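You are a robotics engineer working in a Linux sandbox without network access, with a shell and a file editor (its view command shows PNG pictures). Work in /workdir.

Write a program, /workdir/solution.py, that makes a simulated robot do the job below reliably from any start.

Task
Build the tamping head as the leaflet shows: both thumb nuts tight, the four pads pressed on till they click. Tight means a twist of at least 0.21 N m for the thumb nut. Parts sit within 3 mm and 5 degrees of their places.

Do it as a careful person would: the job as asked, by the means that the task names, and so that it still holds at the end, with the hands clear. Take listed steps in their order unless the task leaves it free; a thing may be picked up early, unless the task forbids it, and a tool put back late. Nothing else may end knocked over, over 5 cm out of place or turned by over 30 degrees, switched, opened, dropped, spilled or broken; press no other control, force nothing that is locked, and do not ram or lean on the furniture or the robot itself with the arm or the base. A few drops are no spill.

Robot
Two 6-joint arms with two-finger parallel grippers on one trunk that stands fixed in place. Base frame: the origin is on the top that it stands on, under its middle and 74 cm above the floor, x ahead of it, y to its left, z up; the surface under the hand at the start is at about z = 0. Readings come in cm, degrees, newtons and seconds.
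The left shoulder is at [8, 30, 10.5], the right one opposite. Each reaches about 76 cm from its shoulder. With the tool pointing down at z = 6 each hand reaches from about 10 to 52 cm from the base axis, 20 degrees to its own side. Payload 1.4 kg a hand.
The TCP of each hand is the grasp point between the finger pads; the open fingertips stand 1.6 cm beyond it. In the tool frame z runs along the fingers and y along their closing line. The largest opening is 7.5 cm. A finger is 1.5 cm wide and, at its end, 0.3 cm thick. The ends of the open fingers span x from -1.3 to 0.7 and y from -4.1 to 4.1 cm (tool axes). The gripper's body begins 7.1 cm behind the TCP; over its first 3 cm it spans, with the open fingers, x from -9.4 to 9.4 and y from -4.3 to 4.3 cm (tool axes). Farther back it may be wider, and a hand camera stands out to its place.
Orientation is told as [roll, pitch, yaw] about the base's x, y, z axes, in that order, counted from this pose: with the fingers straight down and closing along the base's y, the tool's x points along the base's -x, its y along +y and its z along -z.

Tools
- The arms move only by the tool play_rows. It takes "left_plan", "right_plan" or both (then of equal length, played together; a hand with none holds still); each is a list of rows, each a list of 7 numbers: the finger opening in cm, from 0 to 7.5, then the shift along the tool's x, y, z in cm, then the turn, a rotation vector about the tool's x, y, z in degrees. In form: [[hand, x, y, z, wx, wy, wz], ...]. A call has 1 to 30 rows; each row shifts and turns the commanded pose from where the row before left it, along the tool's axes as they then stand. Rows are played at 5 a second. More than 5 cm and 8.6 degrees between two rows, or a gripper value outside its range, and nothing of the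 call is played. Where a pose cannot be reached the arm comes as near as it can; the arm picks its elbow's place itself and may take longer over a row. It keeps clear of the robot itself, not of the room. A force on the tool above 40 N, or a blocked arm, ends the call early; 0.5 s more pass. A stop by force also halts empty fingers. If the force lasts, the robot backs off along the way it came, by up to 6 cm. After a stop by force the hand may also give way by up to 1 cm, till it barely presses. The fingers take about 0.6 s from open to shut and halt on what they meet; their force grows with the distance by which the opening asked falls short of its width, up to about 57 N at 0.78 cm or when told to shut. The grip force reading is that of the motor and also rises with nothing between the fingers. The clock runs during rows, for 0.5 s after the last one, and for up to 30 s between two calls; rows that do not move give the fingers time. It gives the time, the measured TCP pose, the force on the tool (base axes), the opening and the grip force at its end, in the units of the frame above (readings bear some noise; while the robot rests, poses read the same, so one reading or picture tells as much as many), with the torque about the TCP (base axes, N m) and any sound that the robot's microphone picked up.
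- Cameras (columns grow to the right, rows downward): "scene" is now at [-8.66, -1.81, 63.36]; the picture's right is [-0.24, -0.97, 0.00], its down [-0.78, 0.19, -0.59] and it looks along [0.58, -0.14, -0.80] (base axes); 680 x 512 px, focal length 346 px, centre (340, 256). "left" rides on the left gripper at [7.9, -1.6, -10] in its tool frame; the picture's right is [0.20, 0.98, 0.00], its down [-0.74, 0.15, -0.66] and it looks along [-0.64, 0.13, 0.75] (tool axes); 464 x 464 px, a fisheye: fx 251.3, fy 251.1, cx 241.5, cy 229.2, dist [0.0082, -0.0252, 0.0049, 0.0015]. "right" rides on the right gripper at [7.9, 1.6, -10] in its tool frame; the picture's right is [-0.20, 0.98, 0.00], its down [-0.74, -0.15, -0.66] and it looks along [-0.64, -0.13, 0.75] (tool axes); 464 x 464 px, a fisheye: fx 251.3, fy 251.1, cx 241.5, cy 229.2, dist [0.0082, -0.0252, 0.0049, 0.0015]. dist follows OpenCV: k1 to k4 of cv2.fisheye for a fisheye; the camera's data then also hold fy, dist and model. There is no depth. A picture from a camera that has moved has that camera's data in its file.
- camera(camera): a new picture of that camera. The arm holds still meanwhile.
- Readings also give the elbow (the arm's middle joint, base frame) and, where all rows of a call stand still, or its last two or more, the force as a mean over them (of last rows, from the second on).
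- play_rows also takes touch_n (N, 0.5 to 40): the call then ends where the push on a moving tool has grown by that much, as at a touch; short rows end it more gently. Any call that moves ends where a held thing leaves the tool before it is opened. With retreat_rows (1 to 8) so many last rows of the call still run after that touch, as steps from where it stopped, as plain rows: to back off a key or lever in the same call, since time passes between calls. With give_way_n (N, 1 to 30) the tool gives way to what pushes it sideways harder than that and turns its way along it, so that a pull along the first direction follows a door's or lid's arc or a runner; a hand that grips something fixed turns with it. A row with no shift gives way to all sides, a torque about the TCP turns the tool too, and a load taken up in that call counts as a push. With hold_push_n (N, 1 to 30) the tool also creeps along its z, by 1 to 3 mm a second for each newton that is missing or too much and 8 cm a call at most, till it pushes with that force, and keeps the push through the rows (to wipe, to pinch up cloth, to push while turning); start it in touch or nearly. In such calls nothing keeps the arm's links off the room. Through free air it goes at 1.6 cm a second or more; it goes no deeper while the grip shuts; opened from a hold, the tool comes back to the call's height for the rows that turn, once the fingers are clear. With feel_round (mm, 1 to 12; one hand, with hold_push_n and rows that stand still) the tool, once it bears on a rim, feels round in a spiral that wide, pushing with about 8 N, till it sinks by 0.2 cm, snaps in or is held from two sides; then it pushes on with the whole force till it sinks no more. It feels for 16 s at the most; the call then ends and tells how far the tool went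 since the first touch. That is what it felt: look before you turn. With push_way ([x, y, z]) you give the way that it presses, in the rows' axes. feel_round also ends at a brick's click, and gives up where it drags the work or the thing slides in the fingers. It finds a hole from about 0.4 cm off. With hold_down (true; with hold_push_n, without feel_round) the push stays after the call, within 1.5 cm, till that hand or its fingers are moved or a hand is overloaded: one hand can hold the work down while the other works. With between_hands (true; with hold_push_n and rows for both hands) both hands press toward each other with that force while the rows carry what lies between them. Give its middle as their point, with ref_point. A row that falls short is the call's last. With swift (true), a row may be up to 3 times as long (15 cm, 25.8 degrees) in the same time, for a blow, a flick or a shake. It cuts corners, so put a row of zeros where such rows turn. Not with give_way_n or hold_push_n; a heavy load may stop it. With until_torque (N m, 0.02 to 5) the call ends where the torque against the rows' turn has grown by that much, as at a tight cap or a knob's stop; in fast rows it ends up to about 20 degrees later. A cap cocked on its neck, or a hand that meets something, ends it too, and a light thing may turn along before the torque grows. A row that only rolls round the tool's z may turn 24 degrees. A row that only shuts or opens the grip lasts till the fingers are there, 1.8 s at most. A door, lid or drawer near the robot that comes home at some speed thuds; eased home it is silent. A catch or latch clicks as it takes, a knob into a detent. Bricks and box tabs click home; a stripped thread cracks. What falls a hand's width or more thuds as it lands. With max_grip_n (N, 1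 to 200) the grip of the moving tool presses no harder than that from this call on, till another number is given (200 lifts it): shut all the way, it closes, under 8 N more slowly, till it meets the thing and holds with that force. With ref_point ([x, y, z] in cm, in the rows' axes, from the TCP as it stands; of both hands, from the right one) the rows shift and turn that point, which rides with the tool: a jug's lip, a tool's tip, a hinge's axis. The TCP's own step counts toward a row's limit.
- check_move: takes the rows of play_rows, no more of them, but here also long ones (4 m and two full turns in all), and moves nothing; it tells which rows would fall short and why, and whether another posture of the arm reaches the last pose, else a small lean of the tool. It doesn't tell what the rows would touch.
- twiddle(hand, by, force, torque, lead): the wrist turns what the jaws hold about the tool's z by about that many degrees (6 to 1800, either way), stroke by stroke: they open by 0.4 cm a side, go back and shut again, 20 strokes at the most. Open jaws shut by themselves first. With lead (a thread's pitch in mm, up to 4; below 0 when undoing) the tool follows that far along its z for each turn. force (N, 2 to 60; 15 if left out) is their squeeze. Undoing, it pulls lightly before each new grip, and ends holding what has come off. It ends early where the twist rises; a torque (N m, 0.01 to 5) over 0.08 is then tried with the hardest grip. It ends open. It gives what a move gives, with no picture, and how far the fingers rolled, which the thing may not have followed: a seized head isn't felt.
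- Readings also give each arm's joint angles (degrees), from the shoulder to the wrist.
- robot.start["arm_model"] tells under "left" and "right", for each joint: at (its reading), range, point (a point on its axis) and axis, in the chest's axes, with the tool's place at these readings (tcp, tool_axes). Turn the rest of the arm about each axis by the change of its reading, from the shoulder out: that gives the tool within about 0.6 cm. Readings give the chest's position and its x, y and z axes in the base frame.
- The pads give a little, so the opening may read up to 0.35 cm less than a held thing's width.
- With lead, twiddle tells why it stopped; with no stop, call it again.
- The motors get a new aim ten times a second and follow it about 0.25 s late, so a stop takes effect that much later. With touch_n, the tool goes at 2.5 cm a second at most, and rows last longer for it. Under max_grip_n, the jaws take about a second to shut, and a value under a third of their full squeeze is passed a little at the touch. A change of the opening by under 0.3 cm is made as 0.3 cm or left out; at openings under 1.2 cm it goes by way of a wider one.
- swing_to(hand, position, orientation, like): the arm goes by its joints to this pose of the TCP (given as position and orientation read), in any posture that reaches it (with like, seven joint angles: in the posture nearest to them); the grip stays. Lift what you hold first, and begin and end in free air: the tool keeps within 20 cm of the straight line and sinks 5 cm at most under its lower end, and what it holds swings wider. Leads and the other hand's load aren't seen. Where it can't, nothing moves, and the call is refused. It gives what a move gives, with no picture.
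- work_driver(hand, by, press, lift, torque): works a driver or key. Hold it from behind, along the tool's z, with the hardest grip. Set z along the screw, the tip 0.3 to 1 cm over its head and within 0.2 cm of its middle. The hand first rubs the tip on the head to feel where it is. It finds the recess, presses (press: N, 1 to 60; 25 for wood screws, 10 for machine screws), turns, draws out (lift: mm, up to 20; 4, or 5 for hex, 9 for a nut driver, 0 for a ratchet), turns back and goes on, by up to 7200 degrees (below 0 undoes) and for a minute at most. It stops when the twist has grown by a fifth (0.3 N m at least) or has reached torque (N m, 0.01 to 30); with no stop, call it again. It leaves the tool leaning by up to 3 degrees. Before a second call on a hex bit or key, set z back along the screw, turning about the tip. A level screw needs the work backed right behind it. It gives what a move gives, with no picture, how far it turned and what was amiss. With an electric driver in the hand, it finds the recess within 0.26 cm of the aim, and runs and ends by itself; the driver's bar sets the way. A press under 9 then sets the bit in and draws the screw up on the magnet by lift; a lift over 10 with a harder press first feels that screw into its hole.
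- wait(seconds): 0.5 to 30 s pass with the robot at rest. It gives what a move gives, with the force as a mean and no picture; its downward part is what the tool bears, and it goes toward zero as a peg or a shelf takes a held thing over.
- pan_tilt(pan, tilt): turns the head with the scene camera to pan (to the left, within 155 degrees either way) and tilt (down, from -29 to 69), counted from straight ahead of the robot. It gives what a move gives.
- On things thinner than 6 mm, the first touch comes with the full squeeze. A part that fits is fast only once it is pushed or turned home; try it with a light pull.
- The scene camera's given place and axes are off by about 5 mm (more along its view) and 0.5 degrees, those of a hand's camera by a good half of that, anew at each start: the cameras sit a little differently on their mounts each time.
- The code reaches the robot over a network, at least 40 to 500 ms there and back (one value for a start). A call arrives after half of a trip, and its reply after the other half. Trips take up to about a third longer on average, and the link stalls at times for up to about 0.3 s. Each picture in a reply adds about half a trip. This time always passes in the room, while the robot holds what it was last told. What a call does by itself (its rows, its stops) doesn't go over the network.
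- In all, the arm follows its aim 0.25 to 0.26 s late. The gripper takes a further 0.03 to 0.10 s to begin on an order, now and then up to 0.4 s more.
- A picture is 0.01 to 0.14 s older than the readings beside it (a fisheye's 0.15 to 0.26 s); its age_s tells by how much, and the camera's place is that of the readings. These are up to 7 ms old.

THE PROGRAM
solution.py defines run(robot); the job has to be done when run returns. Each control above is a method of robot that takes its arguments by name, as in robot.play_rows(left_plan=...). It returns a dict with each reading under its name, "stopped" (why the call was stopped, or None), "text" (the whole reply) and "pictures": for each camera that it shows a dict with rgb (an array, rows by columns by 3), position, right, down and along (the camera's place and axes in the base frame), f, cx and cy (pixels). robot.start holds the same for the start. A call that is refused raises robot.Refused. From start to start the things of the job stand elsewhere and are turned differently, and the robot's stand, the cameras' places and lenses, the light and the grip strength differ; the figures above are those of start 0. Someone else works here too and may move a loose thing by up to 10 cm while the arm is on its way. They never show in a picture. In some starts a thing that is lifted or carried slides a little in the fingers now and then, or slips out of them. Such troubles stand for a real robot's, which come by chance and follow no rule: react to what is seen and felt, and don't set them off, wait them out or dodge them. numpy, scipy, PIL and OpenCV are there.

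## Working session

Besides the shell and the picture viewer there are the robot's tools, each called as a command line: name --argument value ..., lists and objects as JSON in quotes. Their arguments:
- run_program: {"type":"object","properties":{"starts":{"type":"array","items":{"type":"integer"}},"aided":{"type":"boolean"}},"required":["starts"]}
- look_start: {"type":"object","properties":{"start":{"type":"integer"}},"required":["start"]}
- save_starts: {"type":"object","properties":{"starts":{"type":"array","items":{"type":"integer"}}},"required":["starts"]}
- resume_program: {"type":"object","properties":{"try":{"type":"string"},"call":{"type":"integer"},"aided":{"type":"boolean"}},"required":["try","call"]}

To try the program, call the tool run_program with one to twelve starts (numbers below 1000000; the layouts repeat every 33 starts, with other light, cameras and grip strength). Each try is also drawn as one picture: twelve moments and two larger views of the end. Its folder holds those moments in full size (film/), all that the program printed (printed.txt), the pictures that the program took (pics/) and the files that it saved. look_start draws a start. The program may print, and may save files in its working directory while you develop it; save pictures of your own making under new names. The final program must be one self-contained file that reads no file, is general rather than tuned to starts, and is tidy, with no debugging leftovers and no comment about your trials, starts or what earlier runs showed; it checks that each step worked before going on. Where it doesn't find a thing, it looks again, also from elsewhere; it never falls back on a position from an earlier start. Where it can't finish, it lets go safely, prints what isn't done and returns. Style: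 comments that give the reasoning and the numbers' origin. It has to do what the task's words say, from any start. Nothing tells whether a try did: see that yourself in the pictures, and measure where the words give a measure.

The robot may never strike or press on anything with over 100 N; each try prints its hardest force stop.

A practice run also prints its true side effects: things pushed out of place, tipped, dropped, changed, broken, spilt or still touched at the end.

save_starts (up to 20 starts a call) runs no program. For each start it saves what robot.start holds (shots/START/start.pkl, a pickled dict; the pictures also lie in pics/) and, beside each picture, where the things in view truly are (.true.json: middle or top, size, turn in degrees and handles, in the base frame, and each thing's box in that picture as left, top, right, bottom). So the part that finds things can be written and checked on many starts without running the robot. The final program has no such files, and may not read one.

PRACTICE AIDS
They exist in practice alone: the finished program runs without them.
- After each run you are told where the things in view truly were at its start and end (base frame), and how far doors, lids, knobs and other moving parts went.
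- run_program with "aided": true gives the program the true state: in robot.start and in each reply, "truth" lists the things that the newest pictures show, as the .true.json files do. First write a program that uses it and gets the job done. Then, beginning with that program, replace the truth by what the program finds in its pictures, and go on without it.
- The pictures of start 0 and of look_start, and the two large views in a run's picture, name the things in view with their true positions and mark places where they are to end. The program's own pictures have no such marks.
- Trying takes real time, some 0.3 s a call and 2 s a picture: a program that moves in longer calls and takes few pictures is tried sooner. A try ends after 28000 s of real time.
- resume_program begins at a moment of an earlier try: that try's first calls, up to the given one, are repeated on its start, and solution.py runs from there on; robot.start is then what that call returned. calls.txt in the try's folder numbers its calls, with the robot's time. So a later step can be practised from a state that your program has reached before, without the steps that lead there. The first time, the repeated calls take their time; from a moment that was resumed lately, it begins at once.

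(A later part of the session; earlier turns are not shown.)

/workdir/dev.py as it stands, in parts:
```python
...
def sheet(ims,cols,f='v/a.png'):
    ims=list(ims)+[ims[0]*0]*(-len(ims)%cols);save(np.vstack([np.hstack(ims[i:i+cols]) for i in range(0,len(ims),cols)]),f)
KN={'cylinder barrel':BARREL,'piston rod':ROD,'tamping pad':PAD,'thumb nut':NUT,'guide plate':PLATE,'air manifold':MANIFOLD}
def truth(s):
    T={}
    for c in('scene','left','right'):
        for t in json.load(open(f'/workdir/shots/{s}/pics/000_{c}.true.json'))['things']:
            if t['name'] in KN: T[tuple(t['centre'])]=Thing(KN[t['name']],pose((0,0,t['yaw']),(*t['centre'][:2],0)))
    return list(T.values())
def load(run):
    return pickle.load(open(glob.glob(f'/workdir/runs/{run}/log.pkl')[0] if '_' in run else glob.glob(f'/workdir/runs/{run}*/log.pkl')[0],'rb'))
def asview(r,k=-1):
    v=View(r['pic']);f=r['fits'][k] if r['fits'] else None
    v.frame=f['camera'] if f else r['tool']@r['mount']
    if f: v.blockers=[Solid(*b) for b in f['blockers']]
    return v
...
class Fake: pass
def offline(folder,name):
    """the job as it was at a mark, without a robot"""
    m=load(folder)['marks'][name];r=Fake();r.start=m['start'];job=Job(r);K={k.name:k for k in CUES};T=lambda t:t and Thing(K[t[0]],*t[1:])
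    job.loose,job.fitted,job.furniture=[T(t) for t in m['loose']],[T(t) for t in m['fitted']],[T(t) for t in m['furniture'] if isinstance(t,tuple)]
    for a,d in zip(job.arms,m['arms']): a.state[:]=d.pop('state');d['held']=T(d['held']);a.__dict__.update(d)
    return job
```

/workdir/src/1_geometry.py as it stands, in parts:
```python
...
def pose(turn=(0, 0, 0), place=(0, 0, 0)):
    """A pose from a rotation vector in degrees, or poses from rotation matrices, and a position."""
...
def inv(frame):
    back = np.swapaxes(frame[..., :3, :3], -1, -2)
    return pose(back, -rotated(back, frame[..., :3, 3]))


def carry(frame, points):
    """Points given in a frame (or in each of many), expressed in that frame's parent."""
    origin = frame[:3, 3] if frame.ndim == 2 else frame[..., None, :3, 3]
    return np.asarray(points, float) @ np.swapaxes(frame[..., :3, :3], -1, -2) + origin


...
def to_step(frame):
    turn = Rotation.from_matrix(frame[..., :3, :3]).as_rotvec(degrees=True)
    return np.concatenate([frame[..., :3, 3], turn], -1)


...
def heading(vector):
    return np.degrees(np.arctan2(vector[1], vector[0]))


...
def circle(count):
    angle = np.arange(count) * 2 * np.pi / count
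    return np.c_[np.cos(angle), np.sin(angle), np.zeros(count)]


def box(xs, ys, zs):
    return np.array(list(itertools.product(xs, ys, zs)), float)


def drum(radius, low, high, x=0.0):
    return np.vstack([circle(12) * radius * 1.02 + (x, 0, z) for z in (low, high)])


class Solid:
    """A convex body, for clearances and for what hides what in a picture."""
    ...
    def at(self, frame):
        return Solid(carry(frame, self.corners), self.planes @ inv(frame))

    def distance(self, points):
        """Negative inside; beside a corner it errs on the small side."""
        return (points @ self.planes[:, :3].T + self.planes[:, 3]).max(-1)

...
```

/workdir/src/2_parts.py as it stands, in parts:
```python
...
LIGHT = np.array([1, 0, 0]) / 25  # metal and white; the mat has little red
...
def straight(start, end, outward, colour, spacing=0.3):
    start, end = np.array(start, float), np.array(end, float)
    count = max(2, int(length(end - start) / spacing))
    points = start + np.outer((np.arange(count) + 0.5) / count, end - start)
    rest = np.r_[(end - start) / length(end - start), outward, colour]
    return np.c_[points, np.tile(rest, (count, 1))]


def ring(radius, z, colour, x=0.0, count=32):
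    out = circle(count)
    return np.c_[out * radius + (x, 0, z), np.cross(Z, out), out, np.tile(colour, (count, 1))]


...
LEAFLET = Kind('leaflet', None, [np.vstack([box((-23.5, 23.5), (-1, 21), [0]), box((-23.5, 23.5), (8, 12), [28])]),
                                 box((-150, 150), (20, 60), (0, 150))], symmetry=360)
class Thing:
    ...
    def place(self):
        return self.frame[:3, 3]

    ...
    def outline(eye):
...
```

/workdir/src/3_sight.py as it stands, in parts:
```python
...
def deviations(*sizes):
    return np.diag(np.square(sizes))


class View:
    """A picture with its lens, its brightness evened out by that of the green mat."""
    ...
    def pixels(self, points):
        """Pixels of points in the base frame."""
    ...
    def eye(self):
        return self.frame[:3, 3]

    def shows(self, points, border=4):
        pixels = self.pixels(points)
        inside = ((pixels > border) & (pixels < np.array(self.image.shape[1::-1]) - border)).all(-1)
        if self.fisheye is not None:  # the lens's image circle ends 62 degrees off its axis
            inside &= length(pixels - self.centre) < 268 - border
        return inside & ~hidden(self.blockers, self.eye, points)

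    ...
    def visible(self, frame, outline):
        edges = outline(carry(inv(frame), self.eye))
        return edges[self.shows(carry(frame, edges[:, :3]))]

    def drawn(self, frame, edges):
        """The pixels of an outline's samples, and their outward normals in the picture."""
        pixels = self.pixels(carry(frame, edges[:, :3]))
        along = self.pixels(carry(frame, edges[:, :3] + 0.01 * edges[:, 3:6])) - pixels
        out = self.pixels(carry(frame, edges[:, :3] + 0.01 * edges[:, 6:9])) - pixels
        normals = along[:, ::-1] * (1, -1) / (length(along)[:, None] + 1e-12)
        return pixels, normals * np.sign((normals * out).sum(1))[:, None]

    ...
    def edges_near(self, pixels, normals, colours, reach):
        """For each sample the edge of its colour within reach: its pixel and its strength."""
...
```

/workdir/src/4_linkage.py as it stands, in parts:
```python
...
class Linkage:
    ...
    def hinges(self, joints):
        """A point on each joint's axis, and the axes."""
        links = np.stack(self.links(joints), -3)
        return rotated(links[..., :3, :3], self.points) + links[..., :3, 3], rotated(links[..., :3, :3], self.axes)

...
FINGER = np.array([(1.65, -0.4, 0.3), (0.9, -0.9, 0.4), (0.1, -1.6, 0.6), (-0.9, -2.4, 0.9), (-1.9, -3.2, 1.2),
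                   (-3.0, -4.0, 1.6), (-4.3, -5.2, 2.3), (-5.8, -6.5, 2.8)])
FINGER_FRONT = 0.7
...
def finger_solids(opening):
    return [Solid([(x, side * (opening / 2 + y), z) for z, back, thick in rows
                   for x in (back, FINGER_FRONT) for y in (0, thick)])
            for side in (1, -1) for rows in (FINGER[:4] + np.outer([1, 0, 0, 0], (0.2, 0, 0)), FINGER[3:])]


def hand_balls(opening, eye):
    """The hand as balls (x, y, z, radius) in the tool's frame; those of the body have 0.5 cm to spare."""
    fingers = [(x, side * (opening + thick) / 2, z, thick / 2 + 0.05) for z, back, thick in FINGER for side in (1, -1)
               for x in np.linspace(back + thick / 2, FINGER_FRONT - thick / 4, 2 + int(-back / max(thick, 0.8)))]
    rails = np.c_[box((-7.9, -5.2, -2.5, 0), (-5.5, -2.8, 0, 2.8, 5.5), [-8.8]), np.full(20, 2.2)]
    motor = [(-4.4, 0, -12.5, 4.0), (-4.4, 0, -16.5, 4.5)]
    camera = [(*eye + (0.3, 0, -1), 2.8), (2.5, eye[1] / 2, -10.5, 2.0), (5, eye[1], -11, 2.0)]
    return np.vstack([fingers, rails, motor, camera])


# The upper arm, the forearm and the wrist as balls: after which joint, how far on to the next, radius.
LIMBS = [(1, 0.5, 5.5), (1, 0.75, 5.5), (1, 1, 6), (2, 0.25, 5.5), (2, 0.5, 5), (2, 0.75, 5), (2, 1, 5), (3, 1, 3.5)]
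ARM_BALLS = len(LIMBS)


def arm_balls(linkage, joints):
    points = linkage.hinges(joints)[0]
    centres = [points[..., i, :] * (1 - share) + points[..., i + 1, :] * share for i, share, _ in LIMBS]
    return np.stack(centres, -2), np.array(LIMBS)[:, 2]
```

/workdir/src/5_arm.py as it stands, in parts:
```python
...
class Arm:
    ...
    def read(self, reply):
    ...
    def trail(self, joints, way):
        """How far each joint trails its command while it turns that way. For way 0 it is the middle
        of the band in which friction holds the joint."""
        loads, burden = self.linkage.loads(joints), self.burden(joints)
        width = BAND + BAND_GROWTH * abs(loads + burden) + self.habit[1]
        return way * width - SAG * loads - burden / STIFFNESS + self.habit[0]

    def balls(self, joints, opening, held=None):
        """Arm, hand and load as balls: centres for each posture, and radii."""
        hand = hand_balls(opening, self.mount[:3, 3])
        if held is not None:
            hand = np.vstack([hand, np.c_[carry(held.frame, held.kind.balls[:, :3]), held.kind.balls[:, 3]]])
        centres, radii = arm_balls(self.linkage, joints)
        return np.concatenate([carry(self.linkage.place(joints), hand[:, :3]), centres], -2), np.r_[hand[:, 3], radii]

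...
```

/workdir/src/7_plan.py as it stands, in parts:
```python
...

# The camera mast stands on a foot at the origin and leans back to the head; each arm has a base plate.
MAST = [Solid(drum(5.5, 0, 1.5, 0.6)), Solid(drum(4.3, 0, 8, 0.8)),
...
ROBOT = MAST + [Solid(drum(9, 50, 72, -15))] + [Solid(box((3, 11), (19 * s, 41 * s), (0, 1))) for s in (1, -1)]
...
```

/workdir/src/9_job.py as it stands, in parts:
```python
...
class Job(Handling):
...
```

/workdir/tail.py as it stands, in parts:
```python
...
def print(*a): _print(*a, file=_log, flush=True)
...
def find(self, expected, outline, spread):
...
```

```bash
cd /workdir
cat > t.py <<'E'
from dev import *
import collections
N=collections.Counter();miss=[]
for s in range(33):
    T={}
    for c in('scene','left','right'):
        for t in json.load(open(f'/workdir/shots/{s}/pics/000_{c}.true.json'))['things']: T[(t['name'],tuple(t.get('centre',t.get('top',[0]))))]=t
    N.update(k[0] for k in T)
    if len(truth(s))!=16: miss.append((s,16-len(truth(s))))
    if s==0: print([t for k,t in T.items() if k[0] not in KN])
print(N,miss)
print(str(pickle.load(open('furn.pkl','rb')))[:300])
E
python t.py; grep -A1 picked runs/030_start{0,1,5}/log.txt | grep -v "^--" | cut -d: -f2- | sed 's/runs.*log.txt-//' | paste - - | cut -c1-140 | head -24
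```

```text
[]
Counter({'cylinder barrel': 131, 'tamping pad': 131, 'piston rod': 130, 'thumb nut': 65, 'air manifold': 33, 'guide plate': 33, 'piston holder': 4, 'piston seals carton': 1}) [(5, 1), (8, 1), (12, 1), (22, 1), (28, 1)]
[{'leaflet': [(1.18, array([[  0.03,   1.  ,   0.  ,  52.5 ],
       [ -1.  ,   0.03,   0.  , -15.  ],
       [  0.  ,   0.  ,   1.  ,   0.  ],
       [  0.  ,   0.  ,   0.  ,   1.  ]]))], 'carton': [(0.38, array([[ -0.62,  -0.79,   0.  ,  63.5 ],
       [  0.79,  -0.62,   0.  , -49.  ],
       [  0
  picked [-0.3  -0.02 -0.48  0.05 -0.76 -0.14] 3.04 68	  held [-0.   -0.09  0.01  0.08 -0.02  0.  ] 0.97 32
  picked [ 0.16  0.07  0.21  0.2   0.54 -0.02] 3.08 94	  held [ 0.01  0.03 -0.05  0.02  0.1  -0.02] 1.00 40
  picked [ 0.17 -0.01  0.25  0.05  0.43 -0.03] 3.08 135	  held [-0.05  0.05  0.05  0.04 -0.14 -0.03] 1.00 43
  picked [-0.09  0.   -0.17  0.06 -0.4   0.23] 3.04 166	  held [-0.01 -0.05  0.04  0.11 -0.05  0.01] 1.00 38
  picked [-0.18 -0.04 -0.31  0.14 -0.45  0.22] 1.09 189	  held [-0.02 -0.04 -0.06  0.14 -0.14  0.01] 0.85 44
  picked [-0.17 -0.1  -0.28  0.38 -0.57  0.05] 1.09 217	  held [ 0.07 -0.02  0.    0.3  -0.3   0.07] 0.87 45
  picked [-0.31  0.17 -0.47 -0.08 -0.11 -0.42] 1.09 246	  held [-0.03 -0.11 -0.03  0.44 -0.58  0.05] 0.88 45
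  picked [-0.18 -0.05 -0.38 -0.13 -0.49 -0.01] 3.06 72	  held [-0.08 -0.05  0.01 -0.06  0.21  0.  ] 0.97 31
  picked [-0.04 -0.07 -0.28  0.14  0.27  0.18] 3.09 99	  held [-0.02 -0.07 -0.03  0.08 -0.02  0.  ] 0.97 36
  picked [ 0.31 -0.04  0.98 -0.51  1.94  0.15] 3.09 158	  held [ 0.02 -0.05  0.14 -0.09  0.04 -0.02] 0.83 40
  picked [ 0.21 -0.01  0.12  0.25  0.77 -0.09] 3.03 191	  held [-0.06  0.06  0.02  0.22  0.34 -0.01] 1.00 43
  picked [ 0.02 -0.09 -0.13 -0.39 -0.02  0.55] 3.06 218	  held [ 0.02 -0.02  0.16 -0.33  0.09  0.03] 1.00 34
  picked [-0.03 -0.02  0.02 -0.46 -0.06  0.04] 1.08 242	  held [-0.02 -0.12  0.07  0.02 -0.1   0.01] 0.88 44
  picked [-0.01 -0.05 -0.02 -0.17  0.13  0.27] 1.08 270	  held [ 0.01 -0.05  0.02  0.24 -0.11  0.02] 0.74 39
  picked [-0.03 -0.16 -0.15  0.06  0.17  0.46] 1.08 299	  held [ 0.03 -0.16  0.14 -0.38 -0.13  0.04] 0.81 43
  picked [-0.15 -0.14 -0.35 -0.06 -0.38  0.07] 1.11 327	  held [-0.08 -0.2   0.2  -1.68  0.83  0.02] 0.83 44
  picked [-0.09  0.04 -0.16 -0.06 -0.14  0.22] 3.08 77	  held [ 0.03  0.04  0.02  0.1   0.25 -0.02] 1.00 35
  picked [-0.13 -0.02 -0.04  0.39 -0.58  0.09] 3.08 101	  held [-0.07  0.02  0.07 -0.03  0.24 -0.01] 1.00 37
  picked [0.15 0.03 0.22 0.15 0.25 0.  ] 3.08 128	  held [ 0.03  0.01 -0.05 -0.21 -0.51 -0.01] 1.00 43
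  picked [0.36 0.06 0.35 0.18 0.5  0.03] 3.08 153	  held [ 0.01  0.03 -0.04  0.2   0.26 -0.02] 1.00 46
  picked [-0.06  0.02 -0.26  0.02  0.04 -0.16] 1.08 181	  held [ 0.02 -0.07  0.04  0.47 -0.34  0.02] 0.86 44
  picked [-0.1  -0.02 -0.17  0.13 -0.12  0.23] 1.08 209	  held [-0.02 -0.04 -0.11  0.01 -0.12  0.01] 0.94 50
  picked [ 0.09  0.06  0.15 -0.14  0.2   0.03] 1.08 238	  held [ 0.12  0.03 -0.15  0.13 -0.28 -0.02] 0.90 47
  picked [-0.19  0.05 -0.24  0.49 -1.14 -0.69] 1.08 270	  held [-0.04 -0.01  0.08  0.64 -0.21 -0.02] 0.94 48
```

```bash
cd /workdir && cp -r src src_030 && python - <<'E'
import re
p='src/4_linkage.py';s=open(p).read()
a=s.index('def hand_balls');s=s[:a]+'''def hand_balls(opening, eye):
    """The hand as balls (x, y, z, radius) in the tool's frame. Each finger widens into its carriage."""
    rows = [*FINGER[:6], (-4.4, -6.4, 2.1), (-6.2, -9.3, 2.6)]
    fingers = [(x, side * (opening + thick) / 2, z, thick / 2 + 0.05) for z, back, thick in rows for side in (1, -1)
               for x in np.linspace(back + thick / 2, FINGER_FRONT - thick / 4, 2 + int(-back / max(thick, 0.8)))]
    rails = np.c_[box((-7.6, -5.1, -2.6, -0.1), (-2.5, 0, 2.5), [-8.8]), np.full(12, 2.0)]
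    motor = [(-4.4, 0, z, 3.5) for z in (-12.0, -15.0, -17.5)]
    camera = [(*eye + (0.5, 0, -0.9), 1.6), (2.2, eye[1] / 3, -11.5, 1.0), (5.2, eye[1] * 2 / 3, -11.3, 1.0)]
    return np.vstack([fingers, rails, motor, camera])


# The upper arm, the forearm and the wrist as balls: after which joint, how far on to the next, radius.
LIMBS = [(1, 0.5, 5), (1, 0.75, 5), (1, 1, 6), (2, 0.25, 5), (2, 0.5, 4.5), (2, 0.75, 4.5), (2, 1, 4.5), (3, 1, 3.5)]
ARM_BALLS = len(LIMBS) + 1


def arm_balls(linkage, joints):
    """The limbs, and the motor that stands out from the wrist."""
    points, axes = linkage.hinges(joints)
    centres = [points[..., i, :] * (1 - share) + points[..., i + 1, :] * share for i, share, _ in LIMBS]
    outward = np.sign((linkage.points[4] - linkage.wrist) @ linkage.axes[4])
    centres.append(points[..., 4, :] + 2.3 * outward * axes[..., 4, :])
    return np.stack(centres, -2), np.r_[np.array(LIMBS)[:, 2], 3.7]
'''
open(p,'w').write(s)
p='src/7_plan.py';s=open(p).read()
a=s.index("# The camera mast");b=s.index("ROBOT = ")
s=s[:a]+'''# The camera mast stands on a round foot at the origin and leans back to the head; these are the
# sizes by which the robot keeps clear of it. Each arm has a base plate.
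MAST = [Solid(drum(5.3, 0, 6.2, -0.15)), Solid(box((-2.9, 2.9), (-2.1, 2.1), (0, 10.3))),
        Solid(np.vstack([drum(2.05, 9, 10, -0.1), drum(2.05, 51, 52, -14.8)]))]
'''+s[b:]
open(p,'w').write(s)
E
cat > t.py <<'E'
from dev import *
B,F,st=pickle.load(open('probe.pkl','rb'))
r=Fake();r.start=st;job=Job(r);A={a.side:a for a in job.arms}
def gap(h,q,op):
    c,rad=A[h].balls(q,op);D=np.array([so.distance(c)-rad for so in ROBOT[:4]]);i,j=np.unravel_index(D.argmin(),D.shape)
    n=len(rad);return ('arm%d'%(j-n+9) if j>=n-9 else 'cam' if j>=n-12 else 'motor' if j>=n-15 else 'rail' if j>=n-27 else 'finger%d'%(rad[j]*2),int(i)),D.min()
G={}
for h,t,op,q in B: k,d=gap(h,q,7.5);G.setdefault(k,[]).append(d)
for k in sorted(G): print(k,len(G[k]),np.percentile(G[k],[0,10,50,90,100]))
for s,ns in((1,(123,127,131,135)),(17,(148,193))):
    L=load('030_start%d'%s);job=offline('030_start%d'%s,'ready');A={a.side:a for a in job.arms}
    for n,name,kw,r in L['calls']:
        if n in ns:
            h='left' if 'left_plan' in kw else 'right';q=np.array(r[h+'_joint angles'])[A[h].linkage.moving];q=q+A[h].trail(q,0)
            print(s,n,r[h+'_finger_gap'],gap(h,q,r[h+'_finger_gap']),gap(h,q,7.5))
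print(len(hand_balls(7.5,np.zeros(3))))
E
python t.py
```

```text
('arm8', 2) 51 [-0.99 -0.48  0.09  0.42  0.51]
('cam', 1) 3 [-0.89 -0.68  0.12  0.51  0.6 ]
('cam', 2) 70 [-0.87 -0.52 -0.15  0.17  0.43]
('finger0', 0) 52 [-0.6  -0.38 -0.05  0.37  0.68]
('finger0', 1) 24 [-0.23 -0.22 -0.15 -0.08  0.69]
('finger0', 2) 34 [-0.3  -0.23 -0.06  0.03  0.34]
('finger1', 0) 84 [-0.81 -0.5  -0.26 -0.03  0.84]
('finger1', 1) 42 [-0.7  -0.56 -0.34 -0.14 -0.08]
('finger1', 2) 9 [-0.33 -0.3  -0.22 -0.13 -0.09]
('finger2', 0) 68 [-1.32 -0.55 -0.34  0.05  0.16]
('finger2', 1) 34 [-0.68 -0.43 -0.15  0.31  0.66]
('finger2', 2) 100 [-0.74 -0.19  0.15  0.46  0.69]
('rail', 0) 1 [-0.59 -0.59 -0.59 -0.59 -0.59]
('rail', 1) 16 [-0.5  -0.48 -0.27  0.29  0.72]
('rail', 2) 40 [-1.58 -0.94  0.29  0.79  1.1 ]
1 123 5.79 (('finger0', 0), np.float64(0.31845603479576534)) (('rail', 2), np.float64(0.7565670673815172))
1 127 5.79 (('finger0', 0), np.float64(0.3177869043220284)) (('rail', 2), np.float64(0.7559838608677745))
1 131 5.79 (('finger0', 0), np.float64(0.3177869043220284)) (('rail', 2), np.float64(0.7559838608677745))
1 135 5.79 (('finger0', 0), np.float64(0.3177869043220284)) (('rail', 2), np.float64(0.7559838608677745))
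17 148 5.79 (('finger0', 0), np.float64(-0.5126550021674363)) (('finger0', 0), np.float64(-0.5600086367157038))
17 193 5.79 (('finger0', 0), np.float64(-0.0502634545669805)) (('finger0', 0), np.float64(-0.09647396122044133))
80
```

```bash
cd /workdir && sed -i 's/(-4.4, -6.4, 2.1), (-6.2, -9.3, 2.6)\]/(-4.4, -6.4, 2.1), (-6.0, -9.0, 2.5), (-7.3, -9.7, 2.7)]/' src/4_linkage.py && python t.py | grep "rail\|finger2"; cat > t2.py <<'E'
from dev import *
from scipy.optimize import least_squares
# overlay of the leaflet on hand pictures
job=offline('030_start6','ready');L=load('030_start6');lf=[t for t in job.furniture if t.kind is LEAFLET][0];print(to_step(lf.frame))
def lo(eye): return np.vstack([straight((-22,0,0),(22,0,0),-Y,LIGHT,.6)]+[straight((s*22,1.5,1),(s*22,6,14),s*X,LIGHT,.6) for s in(1,-1)])
ims=[]
for r in L['views']:
    if r['n']<15: continue
    v=asview(r);v.blockers=[so.at(r['tool']) for so in finger_solids(r['gap'])]
    e=v.visible(lf.frame,lo)
    if len(e)>60 and r['n']<70 and len(ims)<6:
        f=v.find(lf.frame,lo,deviations(1.5,1.5,.02,.1,.1,3));print(r['n'],r['side'],to_step(f.frame),f.share,f.count)
        im=np.clip(v.image,0,255).astype(np.uint8).copy()
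        for p in v.pixels(carry(f.frame,np.vstack([e[:,:3],box(np.linspace(-22,22,12),[9.9],[26.6])]))): cv2.circle(im,tuple(np.int32(p*16)),14,(255,0,0),-1,cv2.LINE_AA,4)
        ims.append(im[:400])
sheet(ims[:3],3)
E
python t2.py
```

```text
('finger2', 0) 66 [-0.82 -0.54 -0.36  0.03  0.1 ]
('finger2', 1) 37 [-0.58 -0.33 -0.14  0.34  0.47]
('finger2', 2) 98 [-1.13 -0.22  0.17  0.56  0.71]
('rail', 0) 1 [-0.59 -0.59 -0.59 -0.59 -0.59]
('rail', 1) 14 [-1.22 -0.49 -0.36  0.08  0.72]
('rail', 2) 40 [-1.58 -0.91  0.32  0.79  1.1 ]
1 123 5.79 (('finger0', 0), np.float64(0.31845603479576534)) (('rail', 2), np.float64(0.7565670673815172))
1 127 5.79 (('finger0', 0), np.float64(0.3177869043220284)) (('rail', 2), np.float64(0.7559838608677745))
1 131 5.79 (('finger0', 0), np.float64(0.3177869043220284)) (('rail', 2), np.float64(0.7559838608677745))
1 135 5.79 (('finger0', 0), np.float64(0.3177869043220284)) (('rail', 2), np.float64(0.7559838608677745))
[ 50.33   8.67   0.    -0.    -0.   -92.  ]
27 left [ 50.97   7.59  -0.    -0.    -0.   -90.24] 0.41025641025641024 48
30 left [ 49.67   8.62  -0.    -0.    -0.   -89.41] 0.8695652173913043 60
33 left [ 50.1    9.79  -0.    -0.    -0.   -89.93] 0.47863247863247865 56
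36 left [ 49.69   9.64  -0.    -0.     0.   -90.36] 0.8390804597701149 73
39 left [ 49.58   7.92  -0.    -0.    -0.   -90.03] 0.7368421052631579 56
41 left [ 49.57   8.42  -0.    -0.    -0.   -90.38] 0.7083333333333334 68
```

View /workdir/v/a.png

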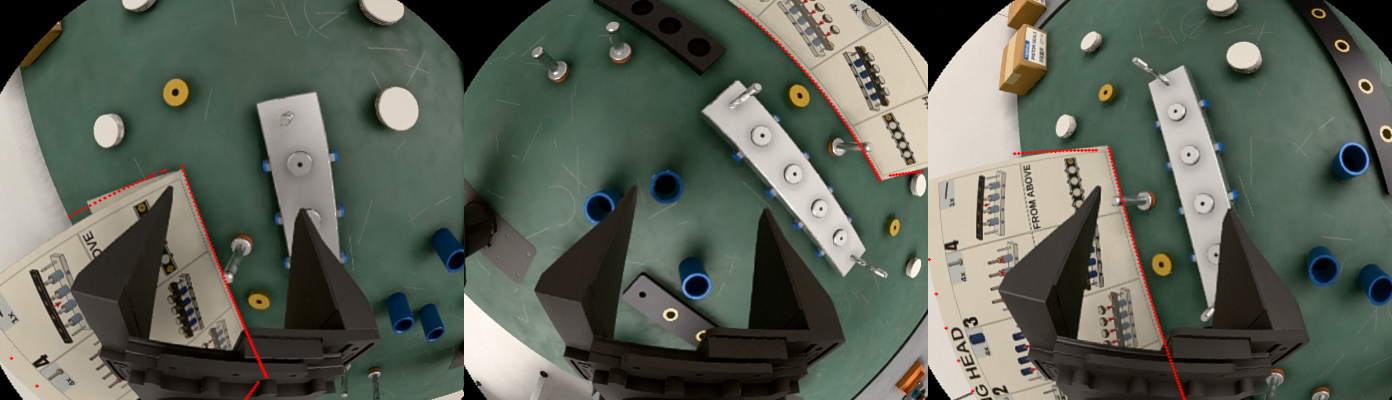

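```bash
cd /workdir && cat > t2.py <<'E'
from dev import *
for s,mk in ((6,'ready'),(0,'ready'),(5,'ready')):
  job=offline('030_start%d'%s,mk);L=load('030_start%d'%s);lf=[t for t in job.furniture if t.kind is LEAFLET][0]
  # the side's and foot's edges as rays, from hand views whose camera is fixed by the manifold
  n0=L['marks']['ready']['n'];a=job.arms[0];V=[]
  for r in L['views']:
    fs=[f for f in r['fits'] if f['name']=='outline' and f['share']>.7 and f['count']>90]
    if r['n']>n0 or not fs: continue
    v=View(r['pic']);v.frame=a.manifold@inv(fs[-1]['frame'])@fs[-1]['camera'];T=v.frame@inv(r['mount']);v.blockers=[so.at(T) for so in finger_solids(r['gap'])]+[Solid(box((-10,2),(-8,8),(-20,-5))).at(T)];V.append(v)
  def edges(p): # x,y,yaw,half width,tan lean,y0
    F=pose((0,0,p[2]),(p[0],p[1],0));return F,np.vstack([straight((-p[3]+1,0,0),(p[3]-1,0,0),-Y,LIGHT,.6)]+[straight((k*p[3],p[5]+2*p[4],2),(k*p[3],p[5]+12*p[4],12),k*X,LIGHT,.4) for k in(1,-1)])
  from scipy.optimize import least_squares
  p=np.array([*lf.place[:2],heading(lf.frame[:3,0]),21.5,.37,.3])
  for reach in (14,10,6,4,3,2):
    F,e=edges(p);D=[]
    for v in V:
        k=v.shows(carry(F,e[:,:3]))
        if k.sum()<5: continue
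        px,n=v.drawn(F,e[k]);q,st=v.edges_near(px,n,e[k,9:],reach);D.append((v,k,q,n,st>1.2))
    def res(p_):
        F=pose((0,0,p_[2]),(p_[0],p_[1],0));t=e[:,:3].copy();side=t[:,2]>0
        t[side,0]=np.sign(t[side,0])*p_[3];t[side,1]=p_[5]+t[side,2]*p_[4]
        return np.concatenate([((v.pixels(carry(F,t[k]))-q)*n).sum(1)[ok] for v,k,q,n,ok in D])
    o=least_squares(res,p,loss='cauchy',f_scale=reach/3);p=o.x
  print(s,to_step(lf.frame)[[0,1,5]],p,len(o.fun),np.median(abs(o.fun)))
E
python t2.py
```

```text
6 [ 50.33   8.67 -92.  ] [ 49.31   9.21 -90.57  20.96   0.59  -0.45] 1022 0.38927167449792766
0 [ 52.67 -16.   -88.  ] [ 53.42 -15.61 -88.03  20.96   0.59  -0.75] 769 0.6900988848282154
5 [ 55.88   0.5  -92.  ] [ 55.63   0.1  -93.6   21.14   0.61  -0.17] 589 0.31243521836523824
```

```bash
cd /workdir; grep -h "^  held" runs/030_start*/log.txt | tr -d '[]' | awk '{m=0;for(i=2;i<=4;i++)if($i>m||-$i>m)m=($i>0?$i:-$i);a=0;for(i=5;i<=7;i++)if($i>a||-$i>a)a=($i>0?$i:-$i); n++; if(m>0.22||a>2||$8<0.6)print}END{print n}'; grep -h "^  dip" runs/030_start{0,1,3,5,10,17}/log.txt | awk '{print}' | grep -v "\[0. 0.\]" | wc -l;  grep -h "^  dip" runs/030_start*/log.txt | wc -l; grep -h "^  work" runs/030_start*/log.txt | tr -d '[]' | awk '{m=0;for(i=2;i<=4;i++)if($i>m||-$i>m)m=($i>0?$i:-$i); if(m>0.3||$2=="None")print}'
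```

```text
  held  0.09  0.12 -0.12  2.01 -1.24  0.01 0.85 45
  held -0.16  0.01  0.15  0.04  2.21 -0.01 0.81 43
  held -0.15 -0.07  0.16 -0.83  2.27  0.   0.92 48
  held -0.16 -0.06  0.16 -0.74  2.02  0.01 0.81 43
  held  0.06  0.09 -0.07  2.18 -0.94  0.02 0.90 45
164
0
60
  work  0.08 -0.31  0.02 -0.01  0.03 -0.03 0.74 204
  work None 0.00 0
  work None 0.00 0
  work None 0.00 0
  work None 0.00 0
```

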